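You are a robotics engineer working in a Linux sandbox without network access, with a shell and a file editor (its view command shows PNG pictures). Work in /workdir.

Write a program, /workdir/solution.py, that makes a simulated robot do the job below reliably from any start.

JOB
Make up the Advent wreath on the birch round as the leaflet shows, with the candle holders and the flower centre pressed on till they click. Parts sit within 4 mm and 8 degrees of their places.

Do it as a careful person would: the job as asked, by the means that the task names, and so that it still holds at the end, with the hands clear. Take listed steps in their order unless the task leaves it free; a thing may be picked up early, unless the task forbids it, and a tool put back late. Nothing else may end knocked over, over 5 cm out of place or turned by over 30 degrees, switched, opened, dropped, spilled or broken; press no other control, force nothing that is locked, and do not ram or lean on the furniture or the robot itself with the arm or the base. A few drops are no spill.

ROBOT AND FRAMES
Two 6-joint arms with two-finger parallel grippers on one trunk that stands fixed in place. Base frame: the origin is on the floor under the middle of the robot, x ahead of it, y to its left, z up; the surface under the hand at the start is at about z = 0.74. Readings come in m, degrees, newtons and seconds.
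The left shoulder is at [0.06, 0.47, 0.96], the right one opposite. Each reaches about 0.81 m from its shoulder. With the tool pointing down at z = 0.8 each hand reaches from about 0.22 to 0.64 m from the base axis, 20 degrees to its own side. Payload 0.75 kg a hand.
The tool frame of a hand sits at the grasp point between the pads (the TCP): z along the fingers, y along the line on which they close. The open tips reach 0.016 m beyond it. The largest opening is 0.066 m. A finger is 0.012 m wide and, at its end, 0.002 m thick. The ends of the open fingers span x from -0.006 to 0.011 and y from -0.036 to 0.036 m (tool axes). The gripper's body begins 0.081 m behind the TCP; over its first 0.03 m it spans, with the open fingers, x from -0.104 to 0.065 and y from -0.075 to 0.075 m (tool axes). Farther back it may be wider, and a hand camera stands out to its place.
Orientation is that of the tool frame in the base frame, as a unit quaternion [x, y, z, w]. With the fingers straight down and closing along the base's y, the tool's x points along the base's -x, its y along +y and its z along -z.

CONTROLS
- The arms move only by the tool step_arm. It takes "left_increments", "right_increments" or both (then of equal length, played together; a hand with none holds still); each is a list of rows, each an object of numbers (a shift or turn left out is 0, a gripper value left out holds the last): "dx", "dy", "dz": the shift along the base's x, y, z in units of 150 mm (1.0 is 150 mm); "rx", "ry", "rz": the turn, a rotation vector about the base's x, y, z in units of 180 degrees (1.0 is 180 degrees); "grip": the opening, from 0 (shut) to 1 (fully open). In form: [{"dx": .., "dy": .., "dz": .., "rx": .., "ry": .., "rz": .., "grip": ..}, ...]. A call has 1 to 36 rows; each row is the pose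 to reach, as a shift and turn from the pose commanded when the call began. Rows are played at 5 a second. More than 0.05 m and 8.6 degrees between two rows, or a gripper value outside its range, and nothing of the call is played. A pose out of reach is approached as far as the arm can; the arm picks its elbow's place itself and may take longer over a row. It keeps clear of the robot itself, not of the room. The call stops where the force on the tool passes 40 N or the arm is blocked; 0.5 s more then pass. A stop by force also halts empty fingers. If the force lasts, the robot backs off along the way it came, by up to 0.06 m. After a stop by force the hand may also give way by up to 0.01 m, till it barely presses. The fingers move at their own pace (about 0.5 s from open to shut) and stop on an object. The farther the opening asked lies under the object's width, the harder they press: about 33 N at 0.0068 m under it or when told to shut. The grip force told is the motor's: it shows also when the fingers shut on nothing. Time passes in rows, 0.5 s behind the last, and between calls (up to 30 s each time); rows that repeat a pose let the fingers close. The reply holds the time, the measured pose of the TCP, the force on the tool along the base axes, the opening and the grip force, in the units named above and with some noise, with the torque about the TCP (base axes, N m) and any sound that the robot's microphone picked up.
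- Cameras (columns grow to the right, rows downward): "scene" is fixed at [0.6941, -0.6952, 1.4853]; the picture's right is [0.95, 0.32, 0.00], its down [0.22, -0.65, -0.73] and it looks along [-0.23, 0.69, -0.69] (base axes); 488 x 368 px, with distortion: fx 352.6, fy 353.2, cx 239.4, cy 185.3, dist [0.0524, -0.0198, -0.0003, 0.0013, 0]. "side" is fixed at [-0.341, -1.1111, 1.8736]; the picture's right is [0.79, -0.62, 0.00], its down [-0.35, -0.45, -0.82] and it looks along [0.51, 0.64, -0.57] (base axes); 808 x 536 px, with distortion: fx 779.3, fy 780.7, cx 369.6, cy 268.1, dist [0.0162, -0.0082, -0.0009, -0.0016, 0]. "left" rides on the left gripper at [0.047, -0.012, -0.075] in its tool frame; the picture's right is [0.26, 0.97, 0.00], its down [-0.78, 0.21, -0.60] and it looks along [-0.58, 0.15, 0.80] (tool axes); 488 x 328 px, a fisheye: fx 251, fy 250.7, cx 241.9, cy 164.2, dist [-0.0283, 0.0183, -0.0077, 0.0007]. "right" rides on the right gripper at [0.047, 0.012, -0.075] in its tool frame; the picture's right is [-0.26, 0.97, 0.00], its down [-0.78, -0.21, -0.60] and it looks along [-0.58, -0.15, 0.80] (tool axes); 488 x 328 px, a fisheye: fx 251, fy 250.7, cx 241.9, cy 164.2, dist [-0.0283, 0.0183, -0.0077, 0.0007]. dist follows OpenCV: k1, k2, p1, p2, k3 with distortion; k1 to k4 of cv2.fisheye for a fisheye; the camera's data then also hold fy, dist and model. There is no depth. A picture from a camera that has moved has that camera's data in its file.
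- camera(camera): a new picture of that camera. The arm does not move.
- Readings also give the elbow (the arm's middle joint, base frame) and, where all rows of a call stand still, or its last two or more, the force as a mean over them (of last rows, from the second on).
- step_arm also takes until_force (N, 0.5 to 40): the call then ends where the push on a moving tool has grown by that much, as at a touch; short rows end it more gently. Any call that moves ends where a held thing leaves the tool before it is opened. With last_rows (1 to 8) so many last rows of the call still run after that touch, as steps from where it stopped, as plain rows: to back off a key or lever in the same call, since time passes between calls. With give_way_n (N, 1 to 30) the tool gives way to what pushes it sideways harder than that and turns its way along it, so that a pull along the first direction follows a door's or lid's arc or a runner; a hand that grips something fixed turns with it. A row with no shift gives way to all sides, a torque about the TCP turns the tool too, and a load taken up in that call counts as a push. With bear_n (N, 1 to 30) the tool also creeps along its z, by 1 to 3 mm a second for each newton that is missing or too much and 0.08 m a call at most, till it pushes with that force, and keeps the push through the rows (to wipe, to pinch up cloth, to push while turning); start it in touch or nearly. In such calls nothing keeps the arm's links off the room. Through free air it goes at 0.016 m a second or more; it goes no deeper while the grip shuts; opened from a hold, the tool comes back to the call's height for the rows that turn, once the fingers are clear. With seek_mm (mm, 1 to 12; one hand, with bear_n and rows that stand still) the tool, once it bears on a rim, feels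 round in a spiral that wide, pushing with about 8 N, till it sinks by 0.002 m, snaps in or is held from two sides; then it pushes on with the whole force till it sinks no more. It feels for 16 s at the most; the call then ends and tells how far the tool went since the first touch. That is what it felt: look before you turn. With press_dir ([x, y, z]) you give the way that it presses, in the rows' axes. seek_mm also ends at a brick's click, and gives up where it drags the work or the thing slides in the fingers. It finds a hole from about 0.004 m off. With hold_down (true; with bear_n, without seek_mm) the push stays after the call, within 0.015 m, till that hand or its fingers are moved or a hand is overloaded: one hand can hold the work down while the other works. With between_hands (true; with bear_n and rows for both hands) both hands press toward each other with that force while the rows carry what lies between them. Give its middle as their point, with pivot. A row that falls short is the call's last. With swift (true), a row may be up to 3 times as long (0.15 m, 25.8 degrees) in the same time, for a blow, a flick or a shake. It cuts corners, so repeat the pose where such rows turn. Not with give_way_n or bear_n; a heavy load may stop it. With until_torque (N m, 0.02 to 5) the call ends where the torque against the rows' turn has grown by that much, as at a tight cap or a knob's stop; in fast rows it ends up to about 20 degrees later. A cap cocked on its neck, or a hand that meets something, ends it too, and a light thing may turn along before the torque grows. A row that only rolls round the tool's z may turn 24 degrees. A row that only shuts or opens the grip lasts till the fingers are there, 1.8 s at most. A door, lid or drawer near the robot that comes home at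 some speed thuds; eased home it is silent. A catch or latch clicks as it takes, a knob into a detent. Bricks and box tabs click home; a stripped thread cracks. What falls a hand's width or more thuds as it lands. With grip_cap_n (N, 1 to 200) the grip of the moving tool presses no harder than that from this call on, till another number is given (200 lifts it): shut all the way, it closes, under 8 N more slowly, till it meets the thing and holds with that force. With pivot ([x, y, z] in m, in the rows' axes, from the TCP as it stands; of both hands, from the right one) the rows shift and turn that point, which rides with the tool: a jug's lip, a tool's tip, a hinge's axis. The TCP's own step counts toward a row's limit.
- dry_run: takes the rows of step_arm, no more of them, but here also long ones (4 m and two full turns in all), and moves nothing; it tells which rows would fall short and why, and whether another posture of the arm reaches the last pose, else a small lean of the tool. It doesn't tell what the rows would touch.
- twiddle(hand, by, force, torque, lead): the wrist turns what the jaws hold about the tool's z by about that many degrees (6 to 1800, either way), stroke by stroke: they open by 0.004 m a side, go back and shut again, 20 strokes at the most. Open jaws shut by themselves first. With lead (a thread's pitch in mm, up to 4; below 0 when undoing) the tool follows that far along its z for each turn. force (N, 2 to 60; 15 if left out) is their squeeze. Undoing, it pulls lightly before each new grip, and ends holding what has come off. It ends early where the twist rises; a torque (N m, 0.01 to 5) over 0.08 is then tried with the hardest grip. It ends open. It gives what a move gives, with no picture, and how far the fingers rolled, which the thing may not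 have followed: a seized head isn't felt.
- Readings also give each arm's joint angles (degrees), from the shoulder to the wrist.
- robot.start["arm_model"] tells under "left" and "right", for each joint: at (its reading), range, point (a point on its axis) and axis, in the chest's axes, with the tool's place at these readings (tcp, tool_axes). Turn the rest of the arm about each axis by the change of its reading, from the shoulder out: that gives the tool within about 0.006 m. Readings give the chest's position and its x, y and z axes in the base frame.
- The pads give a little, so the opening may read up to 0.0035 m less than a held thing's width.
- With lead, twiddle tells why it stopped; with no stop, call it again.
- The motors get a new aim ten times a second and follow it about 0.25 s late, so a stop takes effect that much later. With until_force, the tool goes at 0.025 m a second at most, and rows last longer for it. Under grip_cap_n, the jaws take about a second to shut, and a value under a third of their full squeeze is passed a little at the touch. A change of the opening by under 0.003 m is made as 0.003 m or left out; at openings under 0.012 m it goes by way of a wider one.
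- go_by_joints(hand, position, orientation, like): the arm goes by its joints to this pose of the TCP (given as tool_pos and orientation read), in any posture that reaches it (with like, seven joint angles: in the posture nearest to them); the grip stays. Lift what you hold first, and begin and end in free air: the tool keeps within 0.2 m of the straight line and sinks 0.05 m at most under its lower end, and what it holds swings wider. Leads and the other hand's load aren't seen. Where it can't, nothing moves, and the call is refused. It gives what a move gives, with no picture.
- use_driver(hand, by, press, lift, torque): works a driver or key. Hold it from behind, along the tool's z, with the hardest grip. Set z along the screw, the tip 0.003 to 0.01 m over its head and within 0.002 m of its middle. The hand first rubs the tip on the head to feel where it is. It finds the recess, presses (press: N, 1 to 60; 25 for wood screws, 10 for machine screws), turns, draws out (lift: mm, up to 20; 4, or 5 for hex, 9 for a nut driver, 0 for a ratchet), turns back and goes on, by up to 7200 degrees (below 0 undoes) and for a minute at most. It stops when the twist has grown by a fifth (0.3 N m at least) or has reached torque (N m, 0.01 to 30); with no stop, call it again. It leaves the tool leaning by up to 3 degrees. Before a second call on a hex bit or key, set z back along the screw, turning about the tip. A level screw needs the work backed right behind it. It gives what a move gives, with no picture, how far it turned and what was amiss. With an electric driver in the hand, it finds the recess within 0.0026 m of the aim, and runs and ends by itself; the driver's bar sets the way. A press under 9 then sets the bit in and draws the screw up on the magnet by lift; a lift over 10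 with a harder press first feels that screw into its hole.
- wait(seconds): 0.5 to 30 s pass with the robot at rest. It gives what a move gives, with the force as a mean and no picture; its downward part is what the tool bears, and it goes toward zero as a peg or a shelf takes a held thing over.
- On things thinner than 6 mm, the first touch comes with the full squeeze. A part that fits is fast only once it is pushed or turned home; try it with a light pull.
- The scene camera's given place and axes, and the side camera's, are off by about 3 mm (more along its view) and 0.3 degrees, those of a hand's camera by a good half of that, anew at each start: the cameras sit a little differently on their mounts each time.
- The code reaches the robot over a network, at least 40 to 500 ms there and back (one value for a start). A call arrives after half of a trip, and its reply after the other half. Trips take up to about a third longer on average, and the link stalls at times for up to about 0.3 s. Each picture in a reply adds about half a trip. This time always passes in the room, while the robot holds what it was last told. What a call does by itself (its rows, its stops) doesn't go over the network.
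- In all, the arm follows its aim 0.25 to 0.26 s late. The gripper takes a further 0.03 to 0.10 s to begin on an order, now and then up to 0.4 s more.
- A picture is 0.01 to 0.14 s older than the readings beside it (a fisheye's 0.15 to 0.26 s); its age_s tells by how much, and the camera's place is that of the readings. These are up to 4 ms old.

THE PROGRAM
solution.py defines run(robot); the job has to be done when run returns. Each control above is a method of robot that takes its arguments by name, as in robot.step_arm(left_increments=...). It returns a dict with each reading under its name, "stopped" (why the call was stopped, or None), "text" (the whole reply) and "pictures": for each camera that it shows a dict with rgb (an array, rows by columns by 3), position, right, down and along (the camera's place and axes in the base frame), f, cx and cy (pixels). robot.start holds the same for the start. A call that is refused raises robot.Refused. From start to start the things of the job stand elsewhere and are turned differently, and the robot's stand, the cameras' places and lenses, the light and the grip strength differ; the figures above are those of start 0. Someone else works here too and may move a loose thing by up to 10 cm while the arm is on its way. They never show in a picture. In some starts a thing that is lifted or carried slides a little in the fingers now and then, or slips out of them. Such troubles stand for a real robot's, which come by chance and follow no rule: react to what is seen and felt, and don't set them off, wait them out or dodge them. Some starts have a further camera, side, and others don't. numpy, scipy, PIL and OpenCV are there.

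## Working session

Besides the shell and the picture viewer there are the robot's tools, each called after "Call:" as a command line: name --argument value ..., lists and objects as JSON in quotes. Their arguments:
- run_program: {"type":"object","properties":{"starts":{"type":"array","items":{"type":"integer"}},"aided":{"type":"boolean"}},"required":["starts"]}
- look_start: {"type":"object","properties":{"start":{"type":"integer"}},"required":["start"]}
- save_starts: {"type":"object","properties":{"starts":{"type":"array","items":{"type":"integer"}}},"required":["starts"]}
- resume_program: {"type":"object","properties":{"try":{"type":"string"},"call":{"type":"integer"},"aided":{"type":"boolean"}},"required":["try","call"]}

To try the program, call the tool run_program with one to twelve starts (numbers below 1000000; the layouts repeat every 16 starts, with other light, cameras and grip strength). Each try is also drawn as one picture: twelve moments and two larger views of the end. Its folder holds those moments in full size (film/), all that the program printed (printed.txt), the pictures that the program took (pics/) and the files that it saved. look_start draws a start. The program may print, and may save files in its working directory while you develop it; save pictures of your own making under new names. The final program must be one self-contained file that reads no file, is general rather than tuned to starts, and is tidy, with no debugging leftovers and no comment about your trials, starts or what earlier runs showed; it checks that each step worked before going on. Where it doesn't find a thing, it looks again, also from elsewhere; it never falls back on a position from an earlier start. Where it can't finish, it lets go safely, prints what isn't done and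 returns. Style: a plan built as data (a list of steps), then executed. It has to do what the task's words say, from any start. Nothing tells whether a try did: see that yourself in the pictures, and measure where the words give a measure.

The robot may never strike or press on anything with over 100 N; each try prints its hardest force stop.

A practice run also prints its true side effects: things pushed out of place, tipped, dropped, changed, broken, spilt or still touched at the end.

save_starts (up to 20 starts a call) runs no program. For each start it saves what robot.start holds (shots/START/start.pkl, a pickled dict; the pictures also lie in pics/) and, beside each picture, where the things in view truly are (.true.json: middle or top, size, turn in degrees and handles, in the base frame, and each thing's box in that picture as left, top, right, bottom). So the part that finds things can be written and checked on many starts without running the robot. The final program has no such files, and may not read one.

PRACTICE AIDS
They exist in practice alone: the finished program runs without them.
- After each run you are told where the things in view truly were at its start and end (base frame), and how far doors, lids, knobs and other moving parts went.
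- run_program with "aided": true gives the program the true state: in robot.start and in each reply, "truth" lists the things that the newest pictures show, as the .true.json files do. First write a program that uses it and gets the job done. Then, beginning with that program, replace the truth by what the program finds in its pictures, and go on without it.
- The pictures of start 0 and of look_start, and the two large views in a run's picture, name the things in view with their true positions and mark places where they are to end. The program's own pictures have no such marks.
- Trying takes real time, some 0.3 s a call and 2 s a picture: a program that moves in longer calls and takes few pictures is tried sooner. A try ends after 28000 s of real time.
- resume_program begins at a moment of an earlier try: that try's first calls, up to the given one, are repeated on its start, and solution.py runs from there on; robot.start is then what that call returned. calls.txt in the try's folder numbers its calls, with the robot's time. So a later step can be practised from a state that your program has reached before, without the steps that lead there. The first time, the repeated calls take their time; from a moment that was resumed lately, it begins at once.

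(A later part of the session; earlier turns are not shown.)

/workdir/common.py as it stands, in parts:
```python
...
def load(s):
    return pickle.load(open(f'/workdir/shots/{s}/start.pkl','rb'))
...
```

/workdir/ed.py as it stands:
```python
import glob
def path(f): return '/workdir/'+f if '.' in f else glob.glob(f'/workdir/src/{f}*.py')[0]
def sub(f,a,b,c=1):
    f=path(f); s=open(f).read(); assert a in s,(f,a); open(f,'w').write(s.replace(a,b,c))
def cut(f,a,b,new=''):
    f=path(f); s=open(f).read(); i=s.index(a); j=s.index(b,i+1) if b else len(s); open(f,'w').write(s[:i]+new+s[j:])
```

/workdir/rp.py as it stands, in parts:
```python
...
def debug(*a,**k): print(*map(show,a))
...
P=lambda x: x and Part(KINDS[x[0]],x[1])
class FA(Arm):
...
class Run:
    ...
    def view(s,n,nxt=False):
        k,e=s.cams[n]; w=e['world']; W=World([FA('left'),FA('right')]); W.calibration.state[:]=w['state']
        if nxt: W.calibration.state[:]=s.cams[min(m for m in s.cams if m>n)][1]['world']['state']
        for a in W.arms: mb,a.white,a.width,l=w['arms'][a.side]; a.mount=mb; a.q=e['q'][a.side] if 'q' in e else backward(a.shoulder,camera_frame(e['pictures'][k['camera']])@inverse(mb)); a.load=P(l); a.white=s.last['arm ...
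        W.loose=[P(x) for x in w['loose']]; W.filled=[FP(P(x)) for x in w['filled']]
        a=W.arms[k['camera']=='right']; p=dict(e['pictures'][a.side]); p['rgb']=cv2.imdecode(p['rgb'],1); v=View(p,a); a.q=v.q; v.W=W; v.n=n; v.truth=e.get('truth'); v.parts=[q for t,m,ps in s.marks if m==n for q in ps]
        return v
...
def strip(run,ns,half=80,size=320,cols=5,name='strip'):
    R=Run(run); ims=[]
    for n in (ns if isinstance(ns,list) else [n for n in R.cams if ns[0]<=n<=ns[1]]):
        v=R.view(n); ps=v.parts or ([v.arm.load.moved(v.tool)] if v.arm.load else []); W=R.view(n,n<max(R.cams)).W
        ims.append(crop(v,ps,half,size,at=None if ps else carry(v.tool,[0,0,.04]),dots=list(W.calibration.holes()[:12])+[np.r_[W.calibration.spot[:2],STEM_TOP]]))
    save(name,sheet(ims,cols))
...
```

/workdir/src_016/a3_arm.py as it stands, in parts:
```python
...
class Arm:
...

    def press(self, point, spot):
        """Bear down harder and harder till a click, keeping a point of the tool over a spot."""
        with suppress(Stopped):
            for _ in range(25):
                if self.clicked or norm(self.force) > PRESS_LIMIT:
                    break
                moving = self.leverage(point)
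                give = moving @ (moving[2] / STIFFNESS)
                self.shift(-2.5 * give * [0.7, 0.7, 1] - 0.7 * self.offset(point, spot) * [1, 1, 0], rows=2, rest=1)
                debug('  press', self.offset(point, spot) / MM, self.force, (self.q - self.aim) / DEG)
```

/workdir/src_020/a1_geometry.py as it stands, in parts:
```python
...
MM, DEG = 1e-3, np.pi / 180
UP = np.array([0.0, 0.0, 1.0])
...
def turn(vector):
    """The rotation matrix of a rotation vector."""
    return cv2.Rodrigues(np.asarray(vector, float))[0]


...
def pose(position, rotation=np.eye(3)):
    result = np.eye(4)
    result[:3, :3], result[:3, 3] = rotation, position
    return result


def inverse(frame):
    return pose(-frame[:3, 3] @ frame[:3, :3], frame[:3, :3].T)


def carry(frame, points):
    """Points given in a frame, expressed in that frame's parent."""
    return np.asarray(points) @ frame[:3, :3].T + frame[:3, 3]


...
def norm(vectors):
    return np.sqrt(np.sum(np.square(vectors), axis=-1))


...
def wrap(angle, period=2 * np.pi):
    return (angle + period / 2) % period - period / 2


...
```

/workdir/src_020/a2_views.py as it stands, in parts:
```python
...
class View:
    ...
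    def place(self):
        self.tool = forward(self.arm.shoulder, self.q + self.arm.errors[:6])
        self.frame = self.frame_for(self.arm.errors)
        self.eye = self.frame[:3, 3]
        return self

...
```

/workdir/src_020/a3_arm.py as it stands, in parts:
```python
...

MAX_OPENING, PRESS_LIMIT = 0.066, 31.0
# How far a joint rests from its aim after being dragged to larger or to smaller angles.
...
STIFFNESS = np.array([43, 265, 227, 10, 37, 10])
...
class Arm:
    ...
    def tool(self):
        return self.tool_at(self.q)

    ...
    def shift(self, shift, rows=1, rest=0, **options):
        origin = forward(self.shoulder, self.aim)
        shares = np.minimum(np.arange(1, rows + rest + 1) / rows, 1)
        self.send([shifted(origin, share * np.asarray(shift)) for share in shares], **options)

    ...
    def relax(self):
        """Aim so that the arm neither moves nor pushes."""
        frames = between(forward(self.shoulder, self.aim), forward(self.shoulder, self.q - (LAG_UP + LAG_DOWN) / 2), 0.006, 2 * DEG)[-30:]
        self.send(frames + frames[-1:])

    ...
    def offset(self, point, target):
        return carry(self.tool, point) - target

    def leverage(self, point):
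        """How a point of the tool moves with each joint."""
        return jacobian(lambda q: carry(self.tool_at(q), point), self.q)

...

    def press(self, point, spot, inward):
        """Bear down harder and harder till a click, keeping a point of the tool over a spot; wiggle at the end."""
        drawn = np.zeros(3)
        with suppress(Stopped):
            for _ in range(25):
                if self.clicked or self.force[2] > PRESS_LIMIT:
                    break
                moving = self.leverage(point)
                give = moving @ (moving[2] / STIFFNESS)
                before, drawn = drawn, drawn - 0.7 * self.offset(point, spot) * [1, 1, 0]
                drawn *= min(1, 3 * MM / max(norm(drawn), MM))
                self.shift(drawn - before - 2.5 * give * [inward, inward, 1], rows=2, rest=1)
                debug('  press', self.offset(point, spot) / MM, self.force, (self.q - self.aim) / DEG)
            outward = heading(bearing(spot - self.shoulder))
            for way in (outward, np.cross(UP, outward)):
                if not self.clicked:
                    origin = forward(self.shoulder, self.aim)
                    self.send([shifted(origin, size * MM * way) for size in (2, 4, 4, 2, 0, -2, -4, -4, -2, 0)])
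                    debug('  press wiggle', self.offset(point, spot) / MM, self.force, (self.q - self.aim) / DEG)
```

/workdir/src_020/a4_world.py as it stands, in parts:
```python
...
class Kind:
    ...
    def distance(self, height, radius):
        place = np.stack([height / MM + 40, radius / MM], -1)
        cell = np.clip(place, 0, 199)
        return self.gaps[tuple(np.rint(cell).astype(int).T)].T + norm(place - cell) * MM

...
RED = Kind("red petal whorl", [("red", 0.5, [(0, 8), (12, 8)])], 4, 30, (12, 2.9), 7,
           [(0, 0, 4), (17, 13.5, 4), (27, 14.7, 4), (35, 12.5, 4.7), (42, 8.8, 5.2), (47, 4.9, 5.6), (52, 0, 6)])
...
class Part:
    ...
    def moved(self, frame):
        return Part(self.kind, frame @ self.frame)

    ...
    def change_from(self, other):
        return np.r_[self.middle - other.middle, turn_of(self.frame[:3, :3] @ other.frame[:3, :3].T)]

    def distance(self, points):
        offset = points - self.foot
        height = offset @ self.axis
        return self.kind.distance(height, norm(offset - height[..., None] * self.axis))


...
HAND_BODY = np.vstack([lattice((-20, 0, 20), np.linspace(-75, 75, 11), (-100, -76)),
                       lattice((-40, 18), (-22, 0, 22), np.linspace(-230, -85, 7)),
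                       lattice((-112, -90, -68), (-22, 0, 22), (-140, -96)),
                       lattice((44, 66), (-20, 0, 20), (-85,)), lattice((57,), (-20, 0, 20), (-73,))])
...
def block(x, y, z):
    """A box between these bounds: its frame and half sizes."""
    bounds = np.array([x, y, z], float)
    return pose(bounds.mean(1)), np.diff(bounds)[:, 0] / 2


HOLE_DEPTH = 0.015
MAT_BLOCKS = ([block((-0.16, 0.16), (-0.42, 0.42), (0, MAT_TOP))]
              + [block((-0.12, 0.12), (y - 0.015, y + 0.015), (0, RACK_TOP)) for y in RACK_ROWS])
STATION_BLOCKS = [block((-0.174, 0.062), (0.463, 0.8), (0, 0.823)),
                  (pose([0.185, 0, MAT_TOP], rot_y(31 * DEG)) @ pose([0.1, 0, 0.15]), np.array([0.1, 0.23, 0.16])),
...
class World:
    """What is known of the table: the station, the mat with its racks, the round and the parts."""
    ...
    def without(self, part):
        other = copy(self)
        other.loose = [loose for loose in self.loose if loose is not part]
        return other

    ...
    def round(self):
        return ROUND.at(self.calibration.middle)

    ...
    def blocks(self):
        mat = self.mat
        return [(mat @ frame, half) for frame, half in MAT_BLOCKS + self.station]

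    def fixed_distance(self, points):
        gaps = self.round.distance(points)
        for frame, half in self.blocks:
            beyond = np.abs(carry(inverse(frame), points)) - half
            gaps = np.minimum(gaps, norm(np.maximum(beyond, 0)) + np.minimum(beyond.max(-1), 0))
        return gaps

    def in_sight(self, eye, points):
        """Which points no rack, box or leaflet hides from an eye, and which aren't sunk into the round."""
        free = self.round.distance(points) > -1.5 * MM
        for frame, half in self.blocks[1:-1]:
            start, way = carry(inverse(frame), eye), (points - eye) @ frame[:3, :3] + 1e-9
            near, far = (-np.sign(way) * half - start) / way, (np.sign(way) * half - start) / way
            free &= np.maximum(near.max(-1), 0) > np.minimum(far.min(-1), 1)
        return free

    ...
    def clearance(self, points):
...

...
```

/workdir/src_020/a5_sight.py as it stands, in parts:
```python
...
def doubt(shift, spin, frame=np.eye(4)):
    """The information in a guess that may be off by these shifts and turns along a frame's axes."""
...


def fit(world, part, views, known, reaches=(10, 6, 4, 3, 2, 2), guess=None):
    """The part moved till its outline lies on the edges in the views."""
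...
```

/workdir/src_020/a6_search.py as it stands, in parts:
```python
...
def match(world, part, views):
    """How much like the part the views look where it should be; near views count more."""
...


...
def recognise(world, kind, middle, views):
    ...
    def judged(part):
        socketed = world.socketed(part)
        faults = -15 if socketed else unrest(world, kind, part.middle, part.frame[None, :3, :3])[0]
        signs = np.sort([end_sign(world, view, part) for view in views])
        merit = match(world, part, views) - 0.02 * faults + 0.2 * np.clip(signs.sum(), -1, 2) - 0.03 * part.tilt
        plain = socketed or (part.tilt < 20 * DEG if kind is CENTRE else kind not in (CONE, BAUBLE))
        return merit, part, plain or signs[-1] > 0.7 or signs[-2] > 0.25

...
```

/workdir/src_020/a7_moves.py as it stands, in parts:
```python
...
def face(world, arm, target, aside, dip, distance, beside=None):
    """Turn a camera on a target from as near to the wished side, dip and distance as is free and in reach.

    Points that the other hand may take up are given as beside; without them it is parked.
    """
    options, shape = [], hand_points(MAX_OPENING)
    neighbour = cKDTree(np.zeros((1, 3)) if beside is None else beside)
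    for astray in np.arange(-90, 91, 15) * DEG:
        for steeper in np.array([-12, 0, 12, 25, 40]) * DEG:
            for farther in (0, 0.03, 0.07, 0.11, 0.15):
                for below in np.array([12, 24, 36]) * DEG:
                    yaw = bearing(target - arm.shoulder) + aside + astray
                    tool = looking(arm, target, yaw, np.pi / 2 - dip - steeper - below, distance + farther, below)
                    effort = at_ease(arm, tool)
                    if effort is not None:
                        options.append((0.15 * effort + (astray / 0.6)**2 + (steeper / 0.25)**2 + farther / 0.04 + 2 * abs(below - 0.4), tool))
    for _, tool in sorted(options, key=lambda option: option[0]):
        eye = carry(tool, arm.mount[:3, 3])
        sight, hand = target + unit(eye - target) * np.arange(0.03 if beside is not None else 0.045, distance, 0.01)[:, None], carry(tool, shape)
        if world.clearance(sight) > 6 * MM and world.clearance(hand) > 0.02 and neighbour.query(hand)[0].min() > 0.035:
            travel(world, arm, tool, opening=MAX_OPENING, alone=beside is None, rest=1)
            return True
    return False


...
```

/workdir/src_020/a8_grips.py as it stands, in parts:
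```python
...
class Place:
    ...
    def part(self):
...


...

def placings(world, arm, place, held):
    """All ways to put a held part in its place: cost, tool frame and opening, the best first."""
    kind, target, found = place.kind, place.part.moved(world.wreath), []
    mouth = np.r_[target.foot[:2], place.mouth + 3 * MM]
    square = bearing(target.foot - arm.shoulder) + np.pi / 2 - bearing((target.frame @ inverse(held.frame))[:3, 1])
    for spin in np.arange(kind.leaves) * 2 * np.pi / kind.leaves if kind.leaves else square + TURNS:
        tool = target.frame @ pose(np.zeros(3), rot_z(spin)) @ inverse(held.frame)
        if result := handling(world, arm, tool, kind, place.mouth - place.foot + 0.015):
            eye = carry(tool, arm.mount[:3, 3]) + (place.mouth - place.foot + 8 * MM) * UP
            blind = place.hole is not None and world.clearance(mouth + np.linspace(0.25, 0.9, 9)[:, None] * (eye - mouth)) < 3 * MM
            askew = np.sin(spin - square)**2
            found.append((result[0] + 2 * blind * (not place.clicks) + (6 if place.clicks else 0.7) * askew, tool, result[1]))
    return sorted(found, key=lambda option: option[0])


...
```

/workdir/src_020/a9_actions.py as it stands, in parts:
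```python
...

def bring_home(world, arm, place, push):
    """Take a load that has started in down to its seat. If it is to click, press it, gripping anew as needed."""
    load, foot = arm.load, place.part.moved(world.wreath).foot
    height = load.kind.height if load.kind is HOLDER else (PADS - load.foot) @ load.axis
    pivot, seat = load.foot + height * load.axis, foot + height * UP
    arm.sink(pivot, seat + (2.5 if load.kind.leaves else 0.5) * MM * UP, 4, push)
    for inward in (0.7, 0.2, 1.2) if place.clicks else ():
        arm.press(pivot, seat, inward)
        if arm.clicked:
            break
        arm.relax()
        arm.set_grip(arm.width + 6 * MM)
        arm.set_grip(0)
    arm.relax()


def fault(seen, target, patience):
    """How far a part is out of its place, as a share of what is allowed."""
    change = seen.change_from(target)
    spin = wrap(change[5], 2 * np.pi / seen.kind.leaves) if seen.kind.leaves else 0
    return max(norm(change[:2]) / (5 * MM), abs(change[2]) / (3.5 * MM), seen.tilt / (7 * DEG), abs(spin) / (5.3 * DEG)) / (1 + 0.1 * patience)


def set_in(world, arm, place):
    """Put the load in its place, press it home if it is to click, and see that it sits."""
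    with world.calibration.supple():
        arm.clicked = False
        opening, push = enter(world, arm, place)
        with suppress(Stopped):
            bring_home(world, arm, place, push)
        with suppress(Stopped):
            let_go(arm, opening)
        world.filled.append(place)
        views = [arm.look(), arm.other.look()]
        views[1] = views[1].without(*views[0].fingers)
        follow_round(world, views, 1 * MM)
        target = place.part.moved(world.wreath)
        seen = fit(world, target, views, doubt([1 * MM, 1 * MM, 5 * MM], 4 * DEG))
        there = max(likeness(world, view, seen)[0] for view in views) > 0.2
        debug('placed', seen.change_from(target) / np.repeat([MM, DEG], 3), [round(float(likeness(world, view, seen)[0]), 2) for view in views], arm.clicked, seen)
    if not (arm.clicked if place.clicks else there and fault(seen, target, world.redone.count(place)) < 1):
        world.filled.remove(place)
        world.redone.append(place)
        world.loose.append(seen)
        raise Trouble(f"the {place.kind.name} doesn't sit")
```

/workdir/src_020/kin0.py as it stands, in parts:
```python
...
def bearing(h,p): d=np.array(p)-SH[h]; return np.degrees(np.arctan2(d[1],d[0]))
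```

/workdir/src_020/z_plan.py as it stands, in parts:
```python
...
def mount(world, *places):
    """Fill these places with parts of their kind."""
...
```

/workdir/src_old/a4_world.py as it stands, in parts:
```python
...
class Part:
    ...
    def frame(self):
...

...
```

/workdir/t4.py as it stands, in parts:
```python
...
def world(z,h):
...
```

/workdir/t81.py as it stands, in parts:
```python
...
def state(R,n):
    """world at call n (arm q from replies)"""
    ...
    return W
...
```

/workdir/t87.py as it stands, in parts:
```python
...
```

```bash
cd /workdir; ls runs/020_start58/film/ | head -30; python dl2.py 020_start58 600-1000 | cut -c1-260; grep -n '^6[3-9][0-9]|' runs/020_start58/debug.txt | head -1; grep -E '^(640|900|880)\|' runs/020_start58/debug.txt | cut -c1-30
```

```text
00_0s.png
01_56s.png
02_109s.png
03_215s.png
04_346s.png
05_566s.png
06_865s.png
07_1073s.png
08_1324s.png
09_1639s.png
10_2039s.png
11_2490s.png

612 laid <[311.8 171.1 760.6] tilt 97 az -107>
618 MOVE pine cone pick 4 left 65.00 6.03 blocked@641 blocked@662 blocked@683 blocked@704 blocked@724 blocked@745 blocked@766 blocked@787 blocked@808
809 TROUBLE the pine cone pick won't go in
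827 laid <[300.9 107.5 767.7] tilt 98 az 89>
839 TROUBLE lost sight of the pine cone pick
852 search 3 [0]
856 TURN <[281.9 123.6 772.2] tilt 121 az 70> left 120.00 1.61
870 laid <[363.2 247.9 761.9] tilt 100 az -119>
876 MOVE pine cone pick 4 left 55.00 7.29
923 placed [-0.2 0.3 -0.8 0.2 0.2 0.] [0.61, 0.67] False <[376.9 92.6 757.2] tilt 0 az -52>
929 MOVE bauble pick 8 left 30.00 2.32
959 placed [-0.9 1.4 -1.3 0.6 -0.4 -0.3] [0.92, 0.84] False <[502.9 -33.4 756.7] tilt 1 az -122>
964 MOVE bauble pick 11 left 25.00 1.47
741:632|1270 holes [[4], [5, 4, 11]] 0.40 [477.3  64.7  -1. ]
880|1621 nudge [-0.1  1.9 -5.4
```

View /workdir/runs/020_start58/film/08_1324s.png

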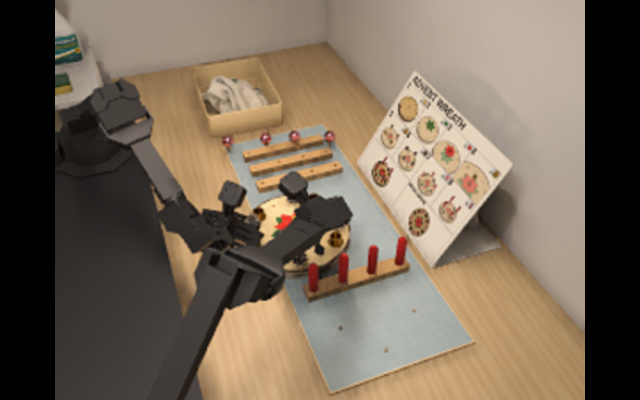

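```bash
cd /workdir; ls runs/020_start58/ runs/020_start49; ls runs | tail -30; python - <<'E'
from PIL import Image
import glob
for f in glob.glob('/workdir/runs/020_start58/*.png'): print(f, Image.open(f).size)
E
```

```text
runs/020_start49:
calls.txt
debug.txt
film
film.png
log.pkl
pics
printed.txt
solution.py

runs/020_start58/:
calls.txt
debug.txt
film
film.png
log.pkl
pics
printed.txt
solution.py
014_start30
016_start0
016_start13
016_start14
017_start0
018_start10
019_start32
019_start33
019_start34
019_start35
019_start36
019_start37
019_start38
019_start39
019_start42
019_start43
019_start44
019_start47
020_start48
020_start49
020_start50
020_start53
020_start55
020_start56
020_start57
020_start58
020_start59
020_start61
020_start62
020_start63
/workdir/runs/020_start58/film.png (1280, 1000)
```

View /workdir/start0/pics/000_scene.png

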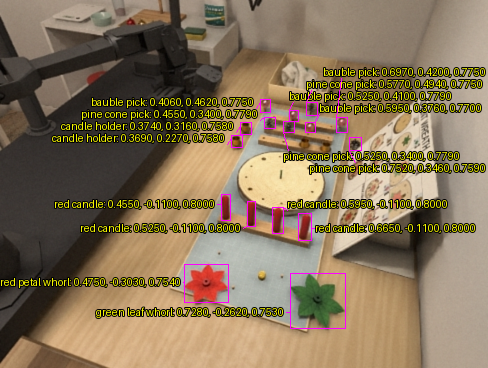

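View /workdir/runs/020_start58/film.png

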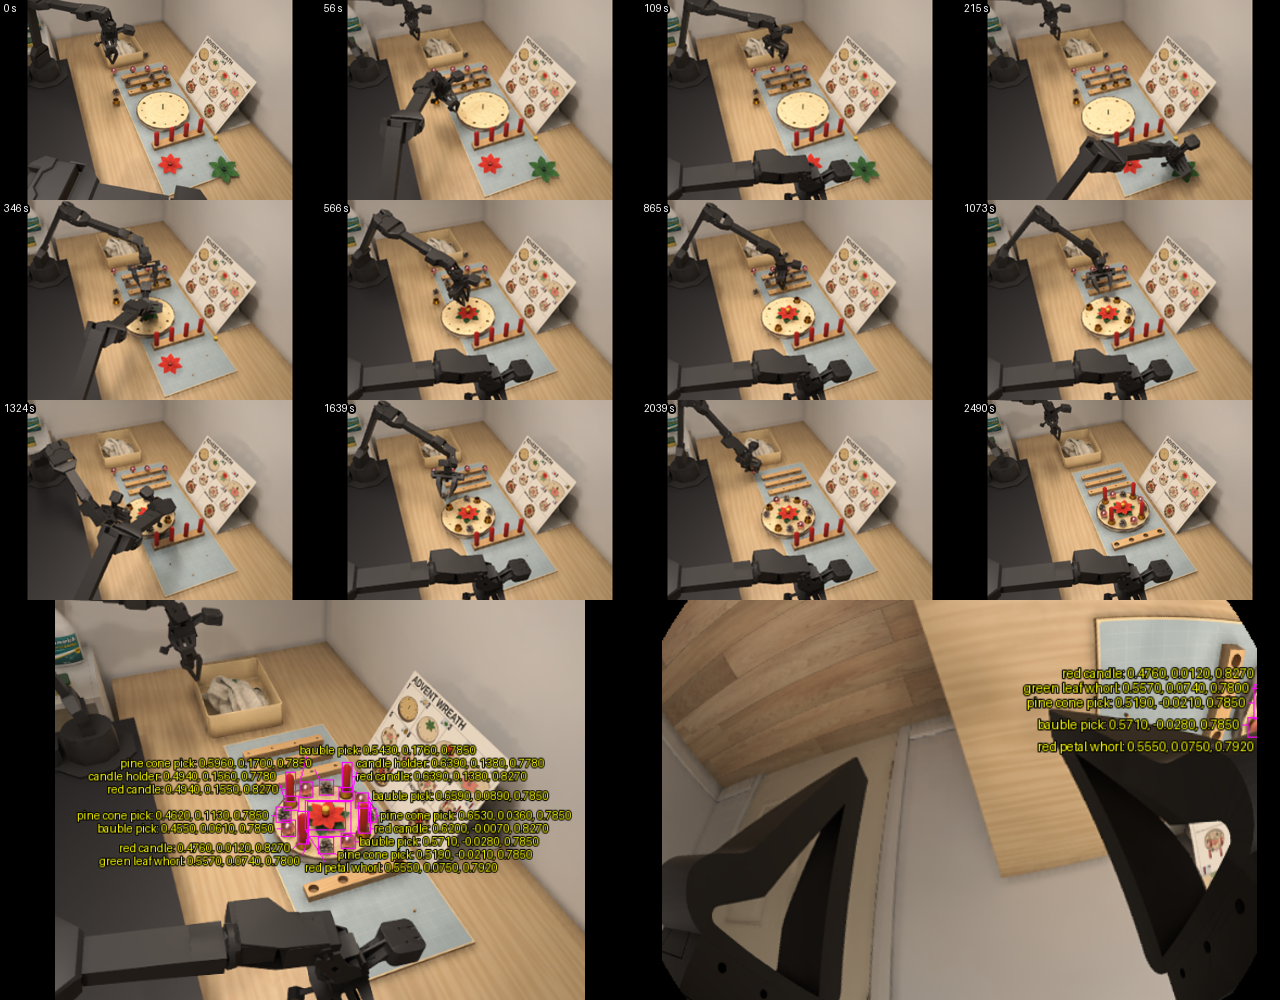

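```bash
cd /workdir; cat runs/020_start58/printed.txt | cut -c1-1500; cat t77.py t78.py
```

```text
126|257 TROUBLE the green leaf whorl doesn't sit
809|1454 TROUBLE the pine cone pick won't go in
839|1522 TROUBLE lost sight of the pine cone pick
cpu 371 s, filled 19
"""placed statistics of a batch"""
import glob,re,sys,numpy as np,collections
np.set_printoptions(precision=1,suppress=True,linewidth=200)
D=collections.defaultdict(list)
for d in sorted(glob.glob(f'runs/{sys.argv[1]}_start*')):
    for l in open(d+'/debug.txt'):
        m=re.match(r'(\d+)\|\d+ placed \[(.*?)\] \[(.*?)\] (\w+) <(.*?) foot',l)
        if m: D[m[5]].append((d.split('start')[1],m[1],np.array(m[2].split(),float),max(map(float,m[3].split(',')))))
for k,v in D.items():
    A=np.array([x[2] for x in v]); print(k,len(v),'mean',A.mean(0),'sd',A.std(0),'max',np.abs(A).max(0),'min like %.2f'%min(x[3] for x in v))
    if 'whorl' in k: print('   ',*['%s:%.1f'%(x[0],x[2][5]) for x in v])
    print('    worst',*['%s@%s%s'%(x[0],x[1],x[2]) for x in v if np.linalg.norm(x[2][:3])>2.5 or np.hypot(*x[2][3:5])>4.5])
"""whorl spins"""
from rp import *
for d in sorted(glob.glob(f'runs/{sys.argv[1]}_start*')):
    L=pickle.load(open(d+'/log.pkl','rb')); out=''
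    for n,k,e in L:
        if n=='mark' and k in('in hand','placed') and e['parts'] and 'whorl' in e['parts'][0][0]:
            p=P(e['parts'][0]); s=wrap(bearing(p.frame[:3,0])-e['state'][26]+(90*DEG if p.kind is RED else 0),2*np.pi/p.kind.leaves)/DEG
            out+=' %.1f(z%.0f)'%(s,p.foot[2]/MM-806) if k=='in hand' else ' => %s %.1f |'%(p.kind.name[0],s)
    print(d[-2:],out)
```

```bash
cd /workdir; cat > t91.py <<'E'
"""parts near the leaflet: real ones and false ones"""
from rp import *
def gap(state,p):
    W=World([FA('left'),FA('right')]); W.calibration.state[:]=state; f,h=W.blocks[6]; b=np.abs(carry(inverse(f),p))-h
    return (norm(np.maximum(b,0))+min(b.max(),0))/MM
for d in sorted(glob.glob('runs/019_start*')+glob.glob('runs/020_start*')):
    L=pickle.load(open(d+'/log.pkl','rb')); T={}
    for l in open(d+'/debug.txt'):
        if ' inspect ' in l: T[int(l.split('|')[0])]=l.split('>')[1].split()[0]
    out=[]
    for n,k,e in L:
        if n=='mark' and k=='inspect':
            p=P(e['parts'][0]); g=gap(e['state'],p.middle)
            if g<45: out.append('%s@%d g%.0f m%s'%(p.kind.name.split()[1][:4],e['n'],g,T[e['n']]))
    print(d[-2:],*out,sep=' | ')
E
python t91.py
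```

```text
32 | cone@573 g31 m1.01
33
34 | cent@199 g36 m0.89
35
36
37 | cone@446 g41 m0.88 | cone@448 g40 m0.85 | cone@450 g40 m1.05
38
39 | hold@373 g16 m0.88 | hold@393 g12 m0.86 | hold@411 g12 m0.88 | hold@430 g10 m0.89 | hold@450 g10 m0.89 | hold@474 g10 m0.87
42 | cent@266 g32 m0.89
43
44
47
48 | cone@499 g31 m0.93
49
50 | cent@313 g35 m0.71 | cone@664 g8 m-0.21 | cone@687 g-10 m0.27 | cone@689 g-9 m0.46 | cone@691 g-7 m0.41 | cone@693 g-11 m0.38 | cone@702 g-5 m0.28 | cone@704 g-11 m0.40 | cone@706 g-11 m0.46 | cone@708 g-5 m0.41 | cone@719 g-4 m0.29 | cone@721 g-4 m0.34 | cone@723 g-11 m0.31 | cone@725 g-7 m0.44 | cone@736 g1 m-0.39
53 | cone@521 g42 m0.89 | cone@523 g42 m0.93 | cone@525 g42 m1.03
55 | hold@441 g17 m0.89
56
57
58 | cent@224 g31 m0.92
59
61
62 | cent@217 g42 m0.87 | cent@242 g42 m-0.92
63 | cone@583 g-6 m0.16 | cone@585 g-11 m0.40 | cone@587 g4 m-0.40 | cone@610 g-11 m0.22 | cone@612 g-12 m0.10
```

```bash
cd /workdir; cat > p3.py <<'E'
from ed import *
sub('a4','''HOLE_DEPTH = 0.015
''','''def block_distance(frame, half, points):
    beyond = np.abs(carry(inverse(frame), points)) - half
    return norm(np.maximum(beyond, 0)) + np.minimum(beyond.max(-1), 0)


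HOLE_DEPTH = 0.015
''')
sub('a4','''STATION_BLOCKS = [block(''','''# The box, the leaflet on its stand, and the table.
STATION_BLOCKS = [block(''')
cut('a4','''        gaps = self.round.distance(points)
        for frame''','''    def in_sight''','''        return np.min([self.round.distance(points)] + [block_distance(frame, half, points) for frame, half in self.blocks], axis=0)

    def on_leaflet(self, point):
        """Whether what is seen at a point may be just a picture on the leaflet."""
        return block_distance(*self.blocks[-2], point) < 0.01

''')
sub('a6','''        merit = match(world, part, views) - 0.02 * faults + 0.2 * np.clip(signs.sum(), -1, 2) - 0.03 * part.tilt
''','''        merit = match(world, part, views) + 0.2 * np.clip(signs.sum(), -1, 2)
        merit -= 0.02 * faults + 0.03 * part.tilt + 0.3 * world.on_leaflet(part.middle)
''')
sub('a8','''def placings(world''','''def yielded(tool):
    """A tool frame as it gives way when the hand presses down."""
    return pose(tool[:3, 3] - 3 * MM * UP, turn(0.17 * np.cross(tool[:3, 2], UP)) @ tool[:3, :3])


def placings(world''')
cut('a8','''            eye = carry(tool, arm.mount''','''    return sorted(found, key=lambda option: option[0])''','''            eye, askew = carry(tool, arm.mount[:3, 3]) + (place.mouth - place.foot + 8 * MM) * UP, np.sin(spin - square)**2
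            if place.clicks:
                cost = 6 * askew + 5 * (world.clearance(carry(yielded(tool), HAND_BODY)) < 2 * MM)
            else:
                sight = mouth + np.linspace(0.25, 0.9, 9)[:, None] * (eye - mouth)
                cost = 0.7 * askew + 2 * (place.hole is not None and world.clearance(sight) < 3 * MM)
            found.append((result[0] + cost, tool, result[1]))
''')
E
PYTHONPATH=. python p3.py; awk -F'|' '{print}' runs/020_start49/debug.txt | grep -E 'press|MOVE candle holder|placed|TROUBLE|#' | sed -n 1,200p | awk '/MOVE candle holder 9/{p=1} p' | cut -c1-190 | head -90
```

```text
209|427 MOVE candle holder 9 left 35.00 3.91
237|473   press [ 0.8 -0.3  4.2] [ 3.7 -3.9 12.8] [ 0.  -0.3 -0.8  0.1 -0.1 -0.3]
238|475   press [ 0.7 -0.2  3.1] [ 2.9 -3.  16.3] [ 0.  -0.5 -1.3  0.   0.1 -0.1]
239|476   press [ 0.6 -0.1  2.9] [ 4.7 -4.6 17.8] [ 0.  -1.1 -1.4  0.  -0.2 -0.1]
240|477   press [ 0.4 -0.   2.4] [ 5.3 -4.3 18.3] [ 0.  -1.6 -1.4  0.  -0.5 -0.1]
241|478   press [0.4 0.1 1.2] [ 8.5 -5.2 22.3] [ 0.  -2.  -1.6  0.1 -0.6 -0.2]
242|480   press [0.3 0.2 1.2] [11.2 -9.6 26.9] [ 0.1 -2.6 -1.6  0.1 -0.7 -0.1]
243|481   press [0.4 0.4 1.1] [11.4 -8.9 32. ] [ 0.1 -3.1 -1.9  0.  -0.3 -0. ]
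244|483    # stopped in row 9 (left hand): the force on the tool passed its limit at 40 N (the readings are from after the stop); the commanded pose is now the measured one ['stopped in row 
248|488   press [1.2 0.4 6.4] [ 0.3 -0.9  0.3] [-0.   0.6 -0.2  0.2  0.6  0. ]
249|489   press [1.7 0.5 5.8] [ 0.8 -0.2  4.1] [ 0.1  0.  -0.2  0.3  0.7  0.1]
250|490   press [2.4 0.2 5.7] [ 1.   1.4 11.8] [ 0.2 -0.6 -0.3  0.1  0.7  0.3]
251|492   press [ 2.9 -0.   5.9] [ 0.9  2.1 17.3] [ 0.2 -1.2 -0.3  0.2  0.8  0.2]
252|493   press [ 3.5 -0.6  6.2] [-3.2  5.  19.4] [ 0.2 -1.9 -0.4  0.2  1.1  0.1]
253|494   press [ 5.1 -1.8  8.3] [-6.2  6.8 23.6] [ 0.1 -2.7 -0.3  0.4  0.6 -0.3]
254|495   press [ 6.6 -3.1 10.4] [-6.8  8.  24.6] [ 0.1 -3.5 -0.4  0.3  0.5 -0.4]
255|497   press [ 8.2 -4.2 12.2] [-8.6  8.9 28.3] [ 0.1 -4.2 -0.4  0.6  0.4 -0.9]
256|498   press [ 9.6 -5.6 13.7] [-10.3  12.   31.3] [ 0.  -5.1 -0.3  0.9  0.3 -1.3]
257|499    # stopped in row 3 (left hand): the force on the tool passed its limit at 40 N (the readings are from after the stop); the commanded pose is now the measured one ['stopped in row 
261|504   press [ 9.  -5.3 18.7] [ 8.3 -8.8 -0.1] [ 0.   0.9 -0.4 -0.2 -0.4 -0.3]
262|505   press [ 7.6 -3.8 19.9] [ 7.3 -9.7  1.5] [ 0.   0.2 -0.5 -0.4 -0.4 -0.2]
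263|506   press [ 6.5 -2.8 21.4] [  8.4 -11.8   5.4] [ 0.  -0.5 -0.5  0.  -0.8 -0.7]
264|508   press [ 5.4 -2.  22.8] [  6.2 -10.2   8.1] [-0.  -1.2 -0.7  0.3 -0.7 -1.2]
265|509   press [ 4.5 -1.2 23.8] [  5.8 -11.2   9.8] [-0.1 -1.8 -0.9 -1.6 -0.7  0.6]
266|510   press [ 3.9 -0.7 24.9] [  5.2 -10.8  12.1] [ -0.1  -2.5  -1.2 -11.4  -0.7  10.3]
267|511   press [ 3.3 -0.3 25. ] [  3.4 -11.4  13.8] [ -0.1  -3.   -1.7 -41.3  -0.9  39.9]
268|512   press [ 2.3  0.5 24.9] [  5.2 -10.5  14.7] [ -0.1  -3.7  -2.1 -71.9  -1.8  70.4]
269|514   press [ 2.2  0.9 24.5] [ 5.8 -9.9 17.9] [ -0.2  -4.2  -2.7 -81.9  -2.6  80.1]
270|515   press [ 2.7  2.2 23.9] [ 4.9 -7.8 21.8] [ -0.3  -4.7  -3.1 -74.2  -3.2  71.8]
271|516   press [ 4.8  3.7 29.3] [ 0.3 -0.5 39.6] [-0.5 -5.7 -1.3 -0.8  1.  -2.6]
272|517    # stopped in row 3 (left hand): the force on the tool passed its limit at 45 N (the readings are from after the stop); the commanded pose is now the measured one ['stopped in row 
280|525 placed [-0.3  0.4  4.6 -0.4 -4.  -0.1] [0.41, 0.46] False <candle holder foot [564.2   3.4 763.7] tilt 4 az 174>
280|525 TROUBLE the candle holder doesn't sit
297|572 MOVE candle holder 9 right 40.00 6.39
327|628   press [1.4 0.2 4. ] [ 1.7  0.6 15.2] [-0.3 -0.4 -1.1 -0.   0.2 -0. ]
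328|630   press [ 1.1 -0.4  4. ] [ 5.3  2.8 14.8] [-0.4 -0.9 -1.1  0.1 -0.2 -0.1]
329|631   press [ 0.9 -0.6  3.4] [ 5.5  2.3 17. ] [-0.4 -1.4 -1.2 -0.2 -0.4  0.1]
330|632   press [ 0.6 -0.7  1.9] [ 5.   2.5 18.1] [-0.4 -1.9 -1.3 -0.  -0.5 -0. ]
331|633    # None ['heard: snap']
331|633   press [ 0.2 -0.9 -0.1] [ 3.6  0.7 19.5] [-0.5 -2.4 -1.3 -0.1 -0.5 -0. ]
336|639 placed [-0.3 -0.4  0.  -0.5 -0.2  0.1] [0.9, 0.9] True <candle holder foot [571.7  -3.4 759.1] tilt 1 az 111>
342|666 MOVE candle holder 0 left 15.00 1.64
365|705   press [ 1.6 -0.6  5.7] [ 2.5 -0.4 16.6] [ 0.2 -0.2 -0.8 -0.   0.7  0.3]
366|706   press [ 1.5 -0.5  5.3] [ 4.3 -1.8 16.5] [ 0.2 -0.4 -1.   0.   0.5  0.3]
367|707   press [ 1.3 -0.4  4.1] [ 5.7 -2.5 17.3] [ 0.2 -0.6 -1.3  0.   0.4  0.3]
368|708   press [ 0.7 -0.2  3.2] [ 7.7 -4.  17.8] [ 0.2 -1.  -1.3  0.   0.2  0.3]
369|710   press [0.8 0.1 1.8] [ 5.7 -3.4 15.6] [ 0.2 -1.3 -1.3  0.1 -0.   0.4]
370|711    # None ['heard: snap']
370|711   press [ 0.4  0.1 -0. ] [ 6.  -3.7 21.6] [ 0.2 -1.5 -1.6  0.   0.2  0.4]
375|716 placed [ 0.8 -0.  -0.2  0.5  2.4  0.1] [0.93, 0.89] True <candle holder foot [556.9 142.4 758.9] tilt 2 az -11>
380|740 MOVE candle holder 6 left 30.00 3.83
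409|802   press [ 1.4 -1.1  3.7] [-2.   0.3 15.1] [-0.1 -0.5 -0.7 -0.3  0.3  0.4]
410|803   press [ 1.5 -0.9  3. ] [ 0.7 -1.5 17.6] [-0.1 -0.7 -1.1 -0.4  0.1  0.4]
411|804   press [ 1.1 -0.8  1.9] [ 3.  -5.1 15.6] [-0.1 -1.1 -1.2 -0.3 -0.2  0.3]
412|805    # None ['heard: snap']
412|805   press [ 0.9 -0.4  0.2] [ 2.6 -5.1 15.9] [-0.1 -1.3 -1.3 -0.3 -0.2  0.3]
417|810 placed [ 0.5 -0.2  0.2 -1.2 -0.3 -0.2] [0.91, 0.88] True <candle holder foot [428.3 -18.8 759.2] tilt 1 az 106>
422|827 MOVE candle holder 3 left 30.00 4.91
453|875   press [ 1.2 -0.6  5.9] [-0.6 -0.2  8.5] [ 0.1 -0.4 -0.3 -0.4  0.2  0.5]
454|876   press [ 1.1 -0.5  4.8] [ 0.7 -2.2 13.2] [ 0.1 -0.5 -0.5 -0.2  0.   0.5]
455|878   press [ 1.2 -0.2  3.9] [ 3.  -2.9 16.1] [ 0.2 -0.6 -0.7  0.  -0.2  0.5]
456|879   press [0.5 0.3 2.6] [ 4.1 -3.6 15.7] [ 0.2 -0.9 -0.8  0.  -0.3  0.3]
457|880   press [0.1 0.3 2. ] [ 5.7 -3.1 14.3] [ 0.2 -1.2 -0.9  0.2 -0.3  0.3]
458|881   press [0.2 0.4 1.3] [ 4.4 -4.  15.6] [ 0.2 -1.4 -1.1 -0.  -0.2  0.5]
459|883   press [0.  0.8 0.4] [ 5.2 -3.1 16.5] [ 0.3 -1.7 -1.2 -0.  -0.3  0.5]
460|884    # None ['heard: snap']
460|884   press [-0.2  0.8 -1.1] [ 4.1 -3.6 19.9] [ 0.3 -1.9 -1.2  0.  -0.3  0.5]
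465|889 placed [-0.   0.5 -0.2 -0.4  1.2  0.5] [0.93, 0.86] True <candle holder foot [412.4 126.5 758.9] tilt 1 az 17>
498|968 placed [-0.5 -0.3 -2.3 -0.7 -0.4 -0.1] [0.62, 0.82] False <pine cone pick foot [594.6  45.4 755.7] tilt 1 az 117>
544|1066 placed [-0.1 -0.1 -1.2 -0.2  0.5  0.1] [0.72, 0.8] False <pine cone pick foot [476.8 -40.5 756.8] tilt 1 az 25>
595|1174 placed [ 0.8 -0.  -1.4  0.8 -0.4  0.2] [0.72, 0.8] False <pine cone pick foot [507.4 164.2 756.6] tilt 1 az -113>
688|1375 placed [-0.5  0.4 -0.8 -0.3 -0.2 -0.3] [0.61, 0.75] False <pine cone pick foot [390.2  75.3 757.2] tilt 0 az 117>
725|1476 placed [ 0.1 -0.4 -1.1  0.9  0.2 -0. ] [0.9, 0.8] False <bauble pick foot [526.6 -35.2 756.9] tilt 1 az -77>
761|1566 placed [ 0.2 -0.3 -0.6  0.6 -0.6 -0.1] [0.92, 0.89] False <bauble pick foot [586.4  98.7 757.4] tilt 1 az -135>
798|1649 placed [ 0.1  0.1 -0.2  0.6 -0.1  0.6] [0.94, 0.86] False <bauble pick foot [452.2 156.7 757.8] tilt 1 az -99>
835|1732 placed [ 0.5 -0.7 -1.7 -0.7 -3.1 -0. ] [0.95, 0.75] False <bauble pick foot [396.7  21.3 756.3] tilt 3 az 166>
877|1831 placed [ 0.   0.8  0.2 -1.2  1.4  0.4] [0.83, 0.63] False <red candle foot [553.8 140.8 779.2] tilt 2 az 41>
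914|1899 placed [-0.8 -0.   0.1  0.9  0.6 -3.4] [0.68, 0.4] False <red candle foot [570.5  -2.6 779.1] tilt 1 az -58>
956|1980 placed [ 0.3  1.2 -1.2 -0.4 -0.2  0.3] [0.85, 0.59] False <red candle foot [410.1 125.5 777.8] tilt 0 az 112>
998|2049 placed [ 0.3  1.7 -0.6 -1.9 -0.7 -3.4] [0.75, 0.63] False <red candle foot [427.6 -20.5 778.4] tilt 2 az 108>
```

```bash
cd /workdir; python t87.py
```

```text
32 Nr35:13 9l30:21 0l10:12 6l10:19 3l20:17
33 Nr35:0 9l30:14 0l10:18 6l30:16 3l30:19
34 Nr40:14 9l35:17 0l15:18 6l15:19 3l10:20
35 Nr35:12 9l35:19 0l10:18 6l15:21 3l20:18
36 Nr35:15 9l35:22 0l10:17 6l10:18 3l25:16
37 Nr35:0 9l30:24 0l10:22 6l10:0 6l10:17 3l10:19
38 Nl15:0 9l35:13 0l10:18 6l15:17 3l10:17
39 Nr35:11 9l30:18 0l10:17 6l10:13 3l20:14
42 Nl20:10 9l30:18 0l15:19 6l10:19 3l10:19
43 Nr35:12 9l35:21 0l10:18 6l10:16 3l10:19
44 Nr30:0 9l35:18 0l15:20 6l15:15 3l15:22
47 Nr35:12 9l35:0 9l35:0 9l35:22 0l15:16 6l20:22 3l20:23
48 Nr35:14 9l35:20 0l10:17 6l10:20 3l10:18
49 Nr35:10 9l35:40 9r40:20 0l15:22 6l30:18 3l30:20
50 Nr45:0 9l35:23 0l10:24 6l15:21 3l10:22
53 Nr35:12 9l30:17 0l10:19 6l10:17 3l10:20
55 Nl25:0 9l30:0 9l30:15 0l10:17 6l25:16 3l15:30
56 Nr35:0 9l35:21 0l10:18 6l15:20 3l20:19
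57 Nr35:12 9l35:24 0l10:18 6l15:15 3l10:17
58 Nl20:16 9l35:20 0l10:20 6l10:16 3l10:18
59 Nr30:0 9l35:18 0l10:16 6l10:22 3l10:26
61 Nr30:0 9l35:14 0l15:20 6l15:0 6l25:21 3l25:21
62 Nr35:0 Nr30:13 9l35:17 0l15:19 6l15:18 3l5:21
63 Nr35:8 9l35:17 0l15:21 6l25:21 3l20:22
```

```bash
cd /workdir; cat > p4.py <<'E'
from ed import *
sub('a3','MAX_OPENING, PRESS_LIMIT = 0.066, 31.0','MAX_OPENING, PRESS_LIMIT = 0.066, 33.0')
cut('a3','    def press(self',None,'''    def press(self, point, spot):
        """Bear down harder and harder till a click, keeping a point of the tool over a spot; give up if it strays or rises."""
        drawn, lowest = np.zeros(3), np.inf
        for _ in range(25):
            miss, moving = self.offset(point, spot), self.leverage(point)
            lowest = min(lowest, miss[2])
            if self.clicked or self.force[2] > PRESS_LIMIT or miss[2] > lowest + 2.5 * MM or norm(miss[:2]) > 5 * MM:
                break
            give = moving @ (moving[2] / STIFFNESS)
            before, drawn = drawn, drawn - 0.7 * miss * [1, 1, 0]
            drawn *= min(1, 3 * MM / max(norm(drawn), MM))
            self.shift(drawn - before - 2.5 * give * [0.7, 0.7, 1], rows=2, rest=1)
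            debug('  press', self.offset(point, spot) / MM, self.force, (self.q - self.aim) / DEG)
''')
cut('a9','''    for inward in (0.7''','''def fault(''','''    if place.clicks:
        arm.press(pivot, seat)
    arm.relax()


''')
sub('a9','If it is to click, press it, gripping anew as needed.','If it is to click, press it.')
sub('a9','''            bring_home(world, arm, place, push)
        with suppress(Stopped):
''','''            bring_home(world, arm, place, push)
        seated = arm.tool
        with suppress(Stopped):
''')
sub('a9','''        world.loose.append(seen)
        raise''','''        world.loose.append(seen)
        world.tried += [seated] * place.clicks
        raise''')
E
PYTHONPATH=. python p4.py; python - <<'E'
import glob,re,numpy as np
# would the new abort rules have fired on presses that clicked?
worst=[]
for d in sorted(glob.glob('/workdir/runs/019_start*')+glob.glob('/workdir/runs/020_start*')):
    seq=[];last=None
    for l in open(d+'/debug.txt'):
        t=l.split(' ',1)[1].strip() if '|' in l and ' ' in l else ''
        if t.startswith('sink'): last=np.array(re.findall(r'\[(.*?)\]',t)[0].split(),float)
        if t.startswith('press'): seq.append(np.array(re.findall(r'\[(.*?)\]',t)[0].split(),float))
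        if t.startswith('placed') and seq:
            A=np.array([last]+seq[:-1]); worst.append((round(np.hypot(A[:,0],A[:,1]).max(),1),round((A[1:,2]-np.minimum.accumulate(A[1:,2])).max() if len(A)>1 else 0,1),len(seq),d[-2:],'True' in t)); seq=[]
print(sorted(worst)[-8:]); print(sorted(worst,key=lambda w:w[1])[-6:]); print(sorted(worst,key=lambda w:w[2])[-6:])
E
```

```text
[(np.float64(2.5), np.float64(0.0), 7, '62', True), (np.float64(2.6), np.float64(0.0), 6, '37', True), (np.float64(2.7), np.float64(0.0), 5, '32', True), (np.float64(2.7), np.float64(0.0), 5, '55', True), (np.float64(2.8), np.float64(0.0), 4, '34', True), (np.float64(2.8), np.float64(0.0), 8, '56', True), (np.float64(4.0), np.float64(0.0), 6, '57', True), (np.float64(11.1), np.float64(23.9), 27, '49', False)]
[(np.float64(0.9), np.float64(0.0), 3, '63', True), (np.float64(1.3), np.float64(0.0), 4, '63', True), (np.float64(1.6), np.float64(0.0), 5, '63', True), (np.float64(2.0), np.float64(0.0), 6, '63', True), (np.float64(1.0), np.float64(0.1), 7, '32', True), (np.float64(11.1), np.float64(23.9), 27, '49', False)]
[(np.float64(1.1), np.float64(0.0), 8, '50', True), (np.float64(1.2), np.float64(0.0), 8, '53', True), (np.float64(2.8), np.float64(0.0), 8, '56', True), (np.float64(1.5), np.float64(0.0), 9, '34', True), (np.float64(2.0), np.float64(0.0), 9, '56', True), (np.float64(11.1), np.float64(23.9), 27, '49', False)]
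```

```bash
cd /workdir; cat > t92.py <<'E'
"""blocked tries per placement: s = hover stalled, a = came down aside, b = blocked at the mouth"""
import glob,re,sys,numpy as np,collections
C=collections.Counter()
for d in sorted(sum((glob.glob(f'runs/{r}_start*') for r in sys.argv[1:]),[])):
    cur=None;prev='';out=[]
    for l in open(d+'/debug.txt'):
        m=re.match(r'(\d+)\|\d+ +(.*)',l)
        if not m: continue
        t=m[2]
        if t.startswith('MOVE'): k=t.split(); cur=[k[1][:4]+k[2][:1]+'.'+k[-4][0:2]+k[-3][0]+k[-2][:2],'']; nh=0
        if t.startswith('hover'): nh+=1
        if t.startswith('blocked'): cur[1]+='b' if prev.startswith('in hand') else 's' if nh>=16 else 'a'
        if t.startswith('in hand'): nh=0
        if cur and t.startswith(('placed','TROUBLE')):
            C[cur[1]+('+' if t[0]=='p' else '-')]+=1
            if len(cur[1])>1: out.append(cur[0]+':'+cur[1]+('+' if t[0]=='p' else '-'))
            cur=None
        if not t.startswith(('nudge','got','#','holes')): prev=t
    print(d[-2:],*out)
print(C.most_common())
E
python t92.py 019 020
```

```text
32 pinec.10l35:bab- pinec.7l55:sa+ redc.0l40:bbbbbasba- redc.9r40:aa+ redc.6l50:bbb+
33 redc.0l40:bbbb+
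34 pinec.7l45:ba- redc.0l50:bssbbas+ redc.9r35:aab+ redc.3r40:bba+ redc.6r30:bb+
35 candh.0l10:abb+ redc.0l40:bbb+ redc.6r30:bb+
36
37 candh.9l30:aa+ redc.0l40:aa+ redc.3l25:ss-
38 redc.3r40:bbbbb+
39 pinec.4l40:aaa+ redc.0l40:bbbb+ redc.9r40:bba+ redc.3l25:bssbbbab+ redc.6r30:bbbbb+
42 candh.0l15:bba+
43 redc.0l40:bbbbb+ redc.9r40:abbb+ redc.6r30:bbab+
44 baubp.2l25:bbb+ redc.0l50:aba+ redc.3r40:bbbbb+ redc.3l25:ssssbabbb-
47 redc.9r40:aab+
48
49
50
53 redc.9r35:aa+
55
56
57
58 candh.9l35:aba+ pinec.4l65:bsssbssss- redc.3r45:aa+
59
61 baubp.5l25:ss+
62 pinec.4l25:bab+
63
[('+', 376), ('a+', 44), ('-', 32), ('b+', 20), ('aa+', 5), ('bbbbb+', 4), ('bbb+', 3), ('bba+', 3), ('bbbb+', 2), ('aab+', 2), ('bb+', 2), ('aba+', 2), ('bab-', 1), ('sa+', 1), ('bbbbbasba-', 1), ('ba-', 1), ('bssbbas+', 1), ('abb+', 1), ('b-', 1), ('s-', 1), ('ss-', 1), ('s+', 1), ('aaa+', 1), ('bssbbbab+', 1), ('abbb+', 1), ('bbab+', 1), ('ssssbabbb-', 1), ('bsssbssss-', 1), ('ss+', 1), ('bab+', 1)]
```

```bash
cd /workdir; cat > t93.py <<'E'
"""whorl spins when set and in the review pictures"""
from rp import *
for d in sorted(sum((glob.glob(f'runs/{r}_start*') for r in sys.argv[1:]),[])):
    R=Run(d.split('/')[1]); first={}
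    for n,k,e in R.L:
        if n=='mark' and k=='placed' and 'whorl' in e['parts'][0][0]:
            p=P(e['parts'][0]); first.setdefault(p.kind,[]).append(wrap(bearing(p.frame[:3,0])-e['state'][26]+(90*DEG if p.kind is RED else 0),2*np.pi/p.kind.leaves)/DEG)
    rv=[m for t,m,_ in R.marks if t=='review']
    if not rv: continue
    V=[R.view(n) for n in sorted(R.cams) if n<=rv[0]][-6:]; W=V[-1].W; out=''
    for f in W.filled[:2]:
        t=f.part.moved(W.wreath); VV=[v.without(*(p.points for p in W.parts if not p.kind.leaves)) for v in V]
        s=fit(W,t,VV,doubt([1*MM,1*MM,2*MM],(1*DEG,1*DEG,8*DEG)),(10,8,6,4,2,2))
        out+='  %s set %s end %.1f'%(f.kind.name[0],np.array(first[f.kind]),s.change_from(t)[5]/DEG)
    print(d[-2:],out,' yaw %.1f -> %.1f'%(W.calibration.spot[2]/DEG,R.last['state'][26]/DEG))
E
python t93.py 020
```

```text
48   g set [-3.9] end -4.2  r set [-3.9] end -3.9  yaw 3.9 -> 3.9
49   g set [4.6] end 3.6  r set [2.4] end -1.1  yaw 7.0 -> 7.0
50   g set [ 6.3  8.4 -1.2] end 1.1  r set [-3.3] end -2.1  yaw -0.8 -> -0.8
53   g set [1.7] end 1.9  r set [-7.6 -7.9 -0.5] end -0.1  yaw 1.2 -> 1.2
55   g set [-0.2] end 0.7  r set [6.7 5.5] end 5.6  yaw 1.4 -> 1.4
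56   g set [-0.9] end -0.8  r set [11.  -0.5] end -0.7  yaw -0.2 -> -0.2
57   g set [1.1] end 1.0  r set [3.2] end 3.0  yaw 5.5 -> 5.5
58   g set [7.2 2.5] end 2.7  r set [0.1] end 0.6  yaw -1.2 -> -1.2
59   g set [12.7 10.5  7.4 -0.5] end -0.6  r set [-1.2] end -0.7  yaw 1.6 -> 1.6
61   g set [-1.8] end -0.9  r set [-1.2] end -6.3  yaw 3.8 -> 3.8
62   g set [4.] end 4.4  r set [6.5 4.3] end 4.6  yaw -0.2 -> -0.2
63   g set [-0.7] end -1.1  r set [-4.4] end -4.2  yaw 4.4 -> 4.4
```

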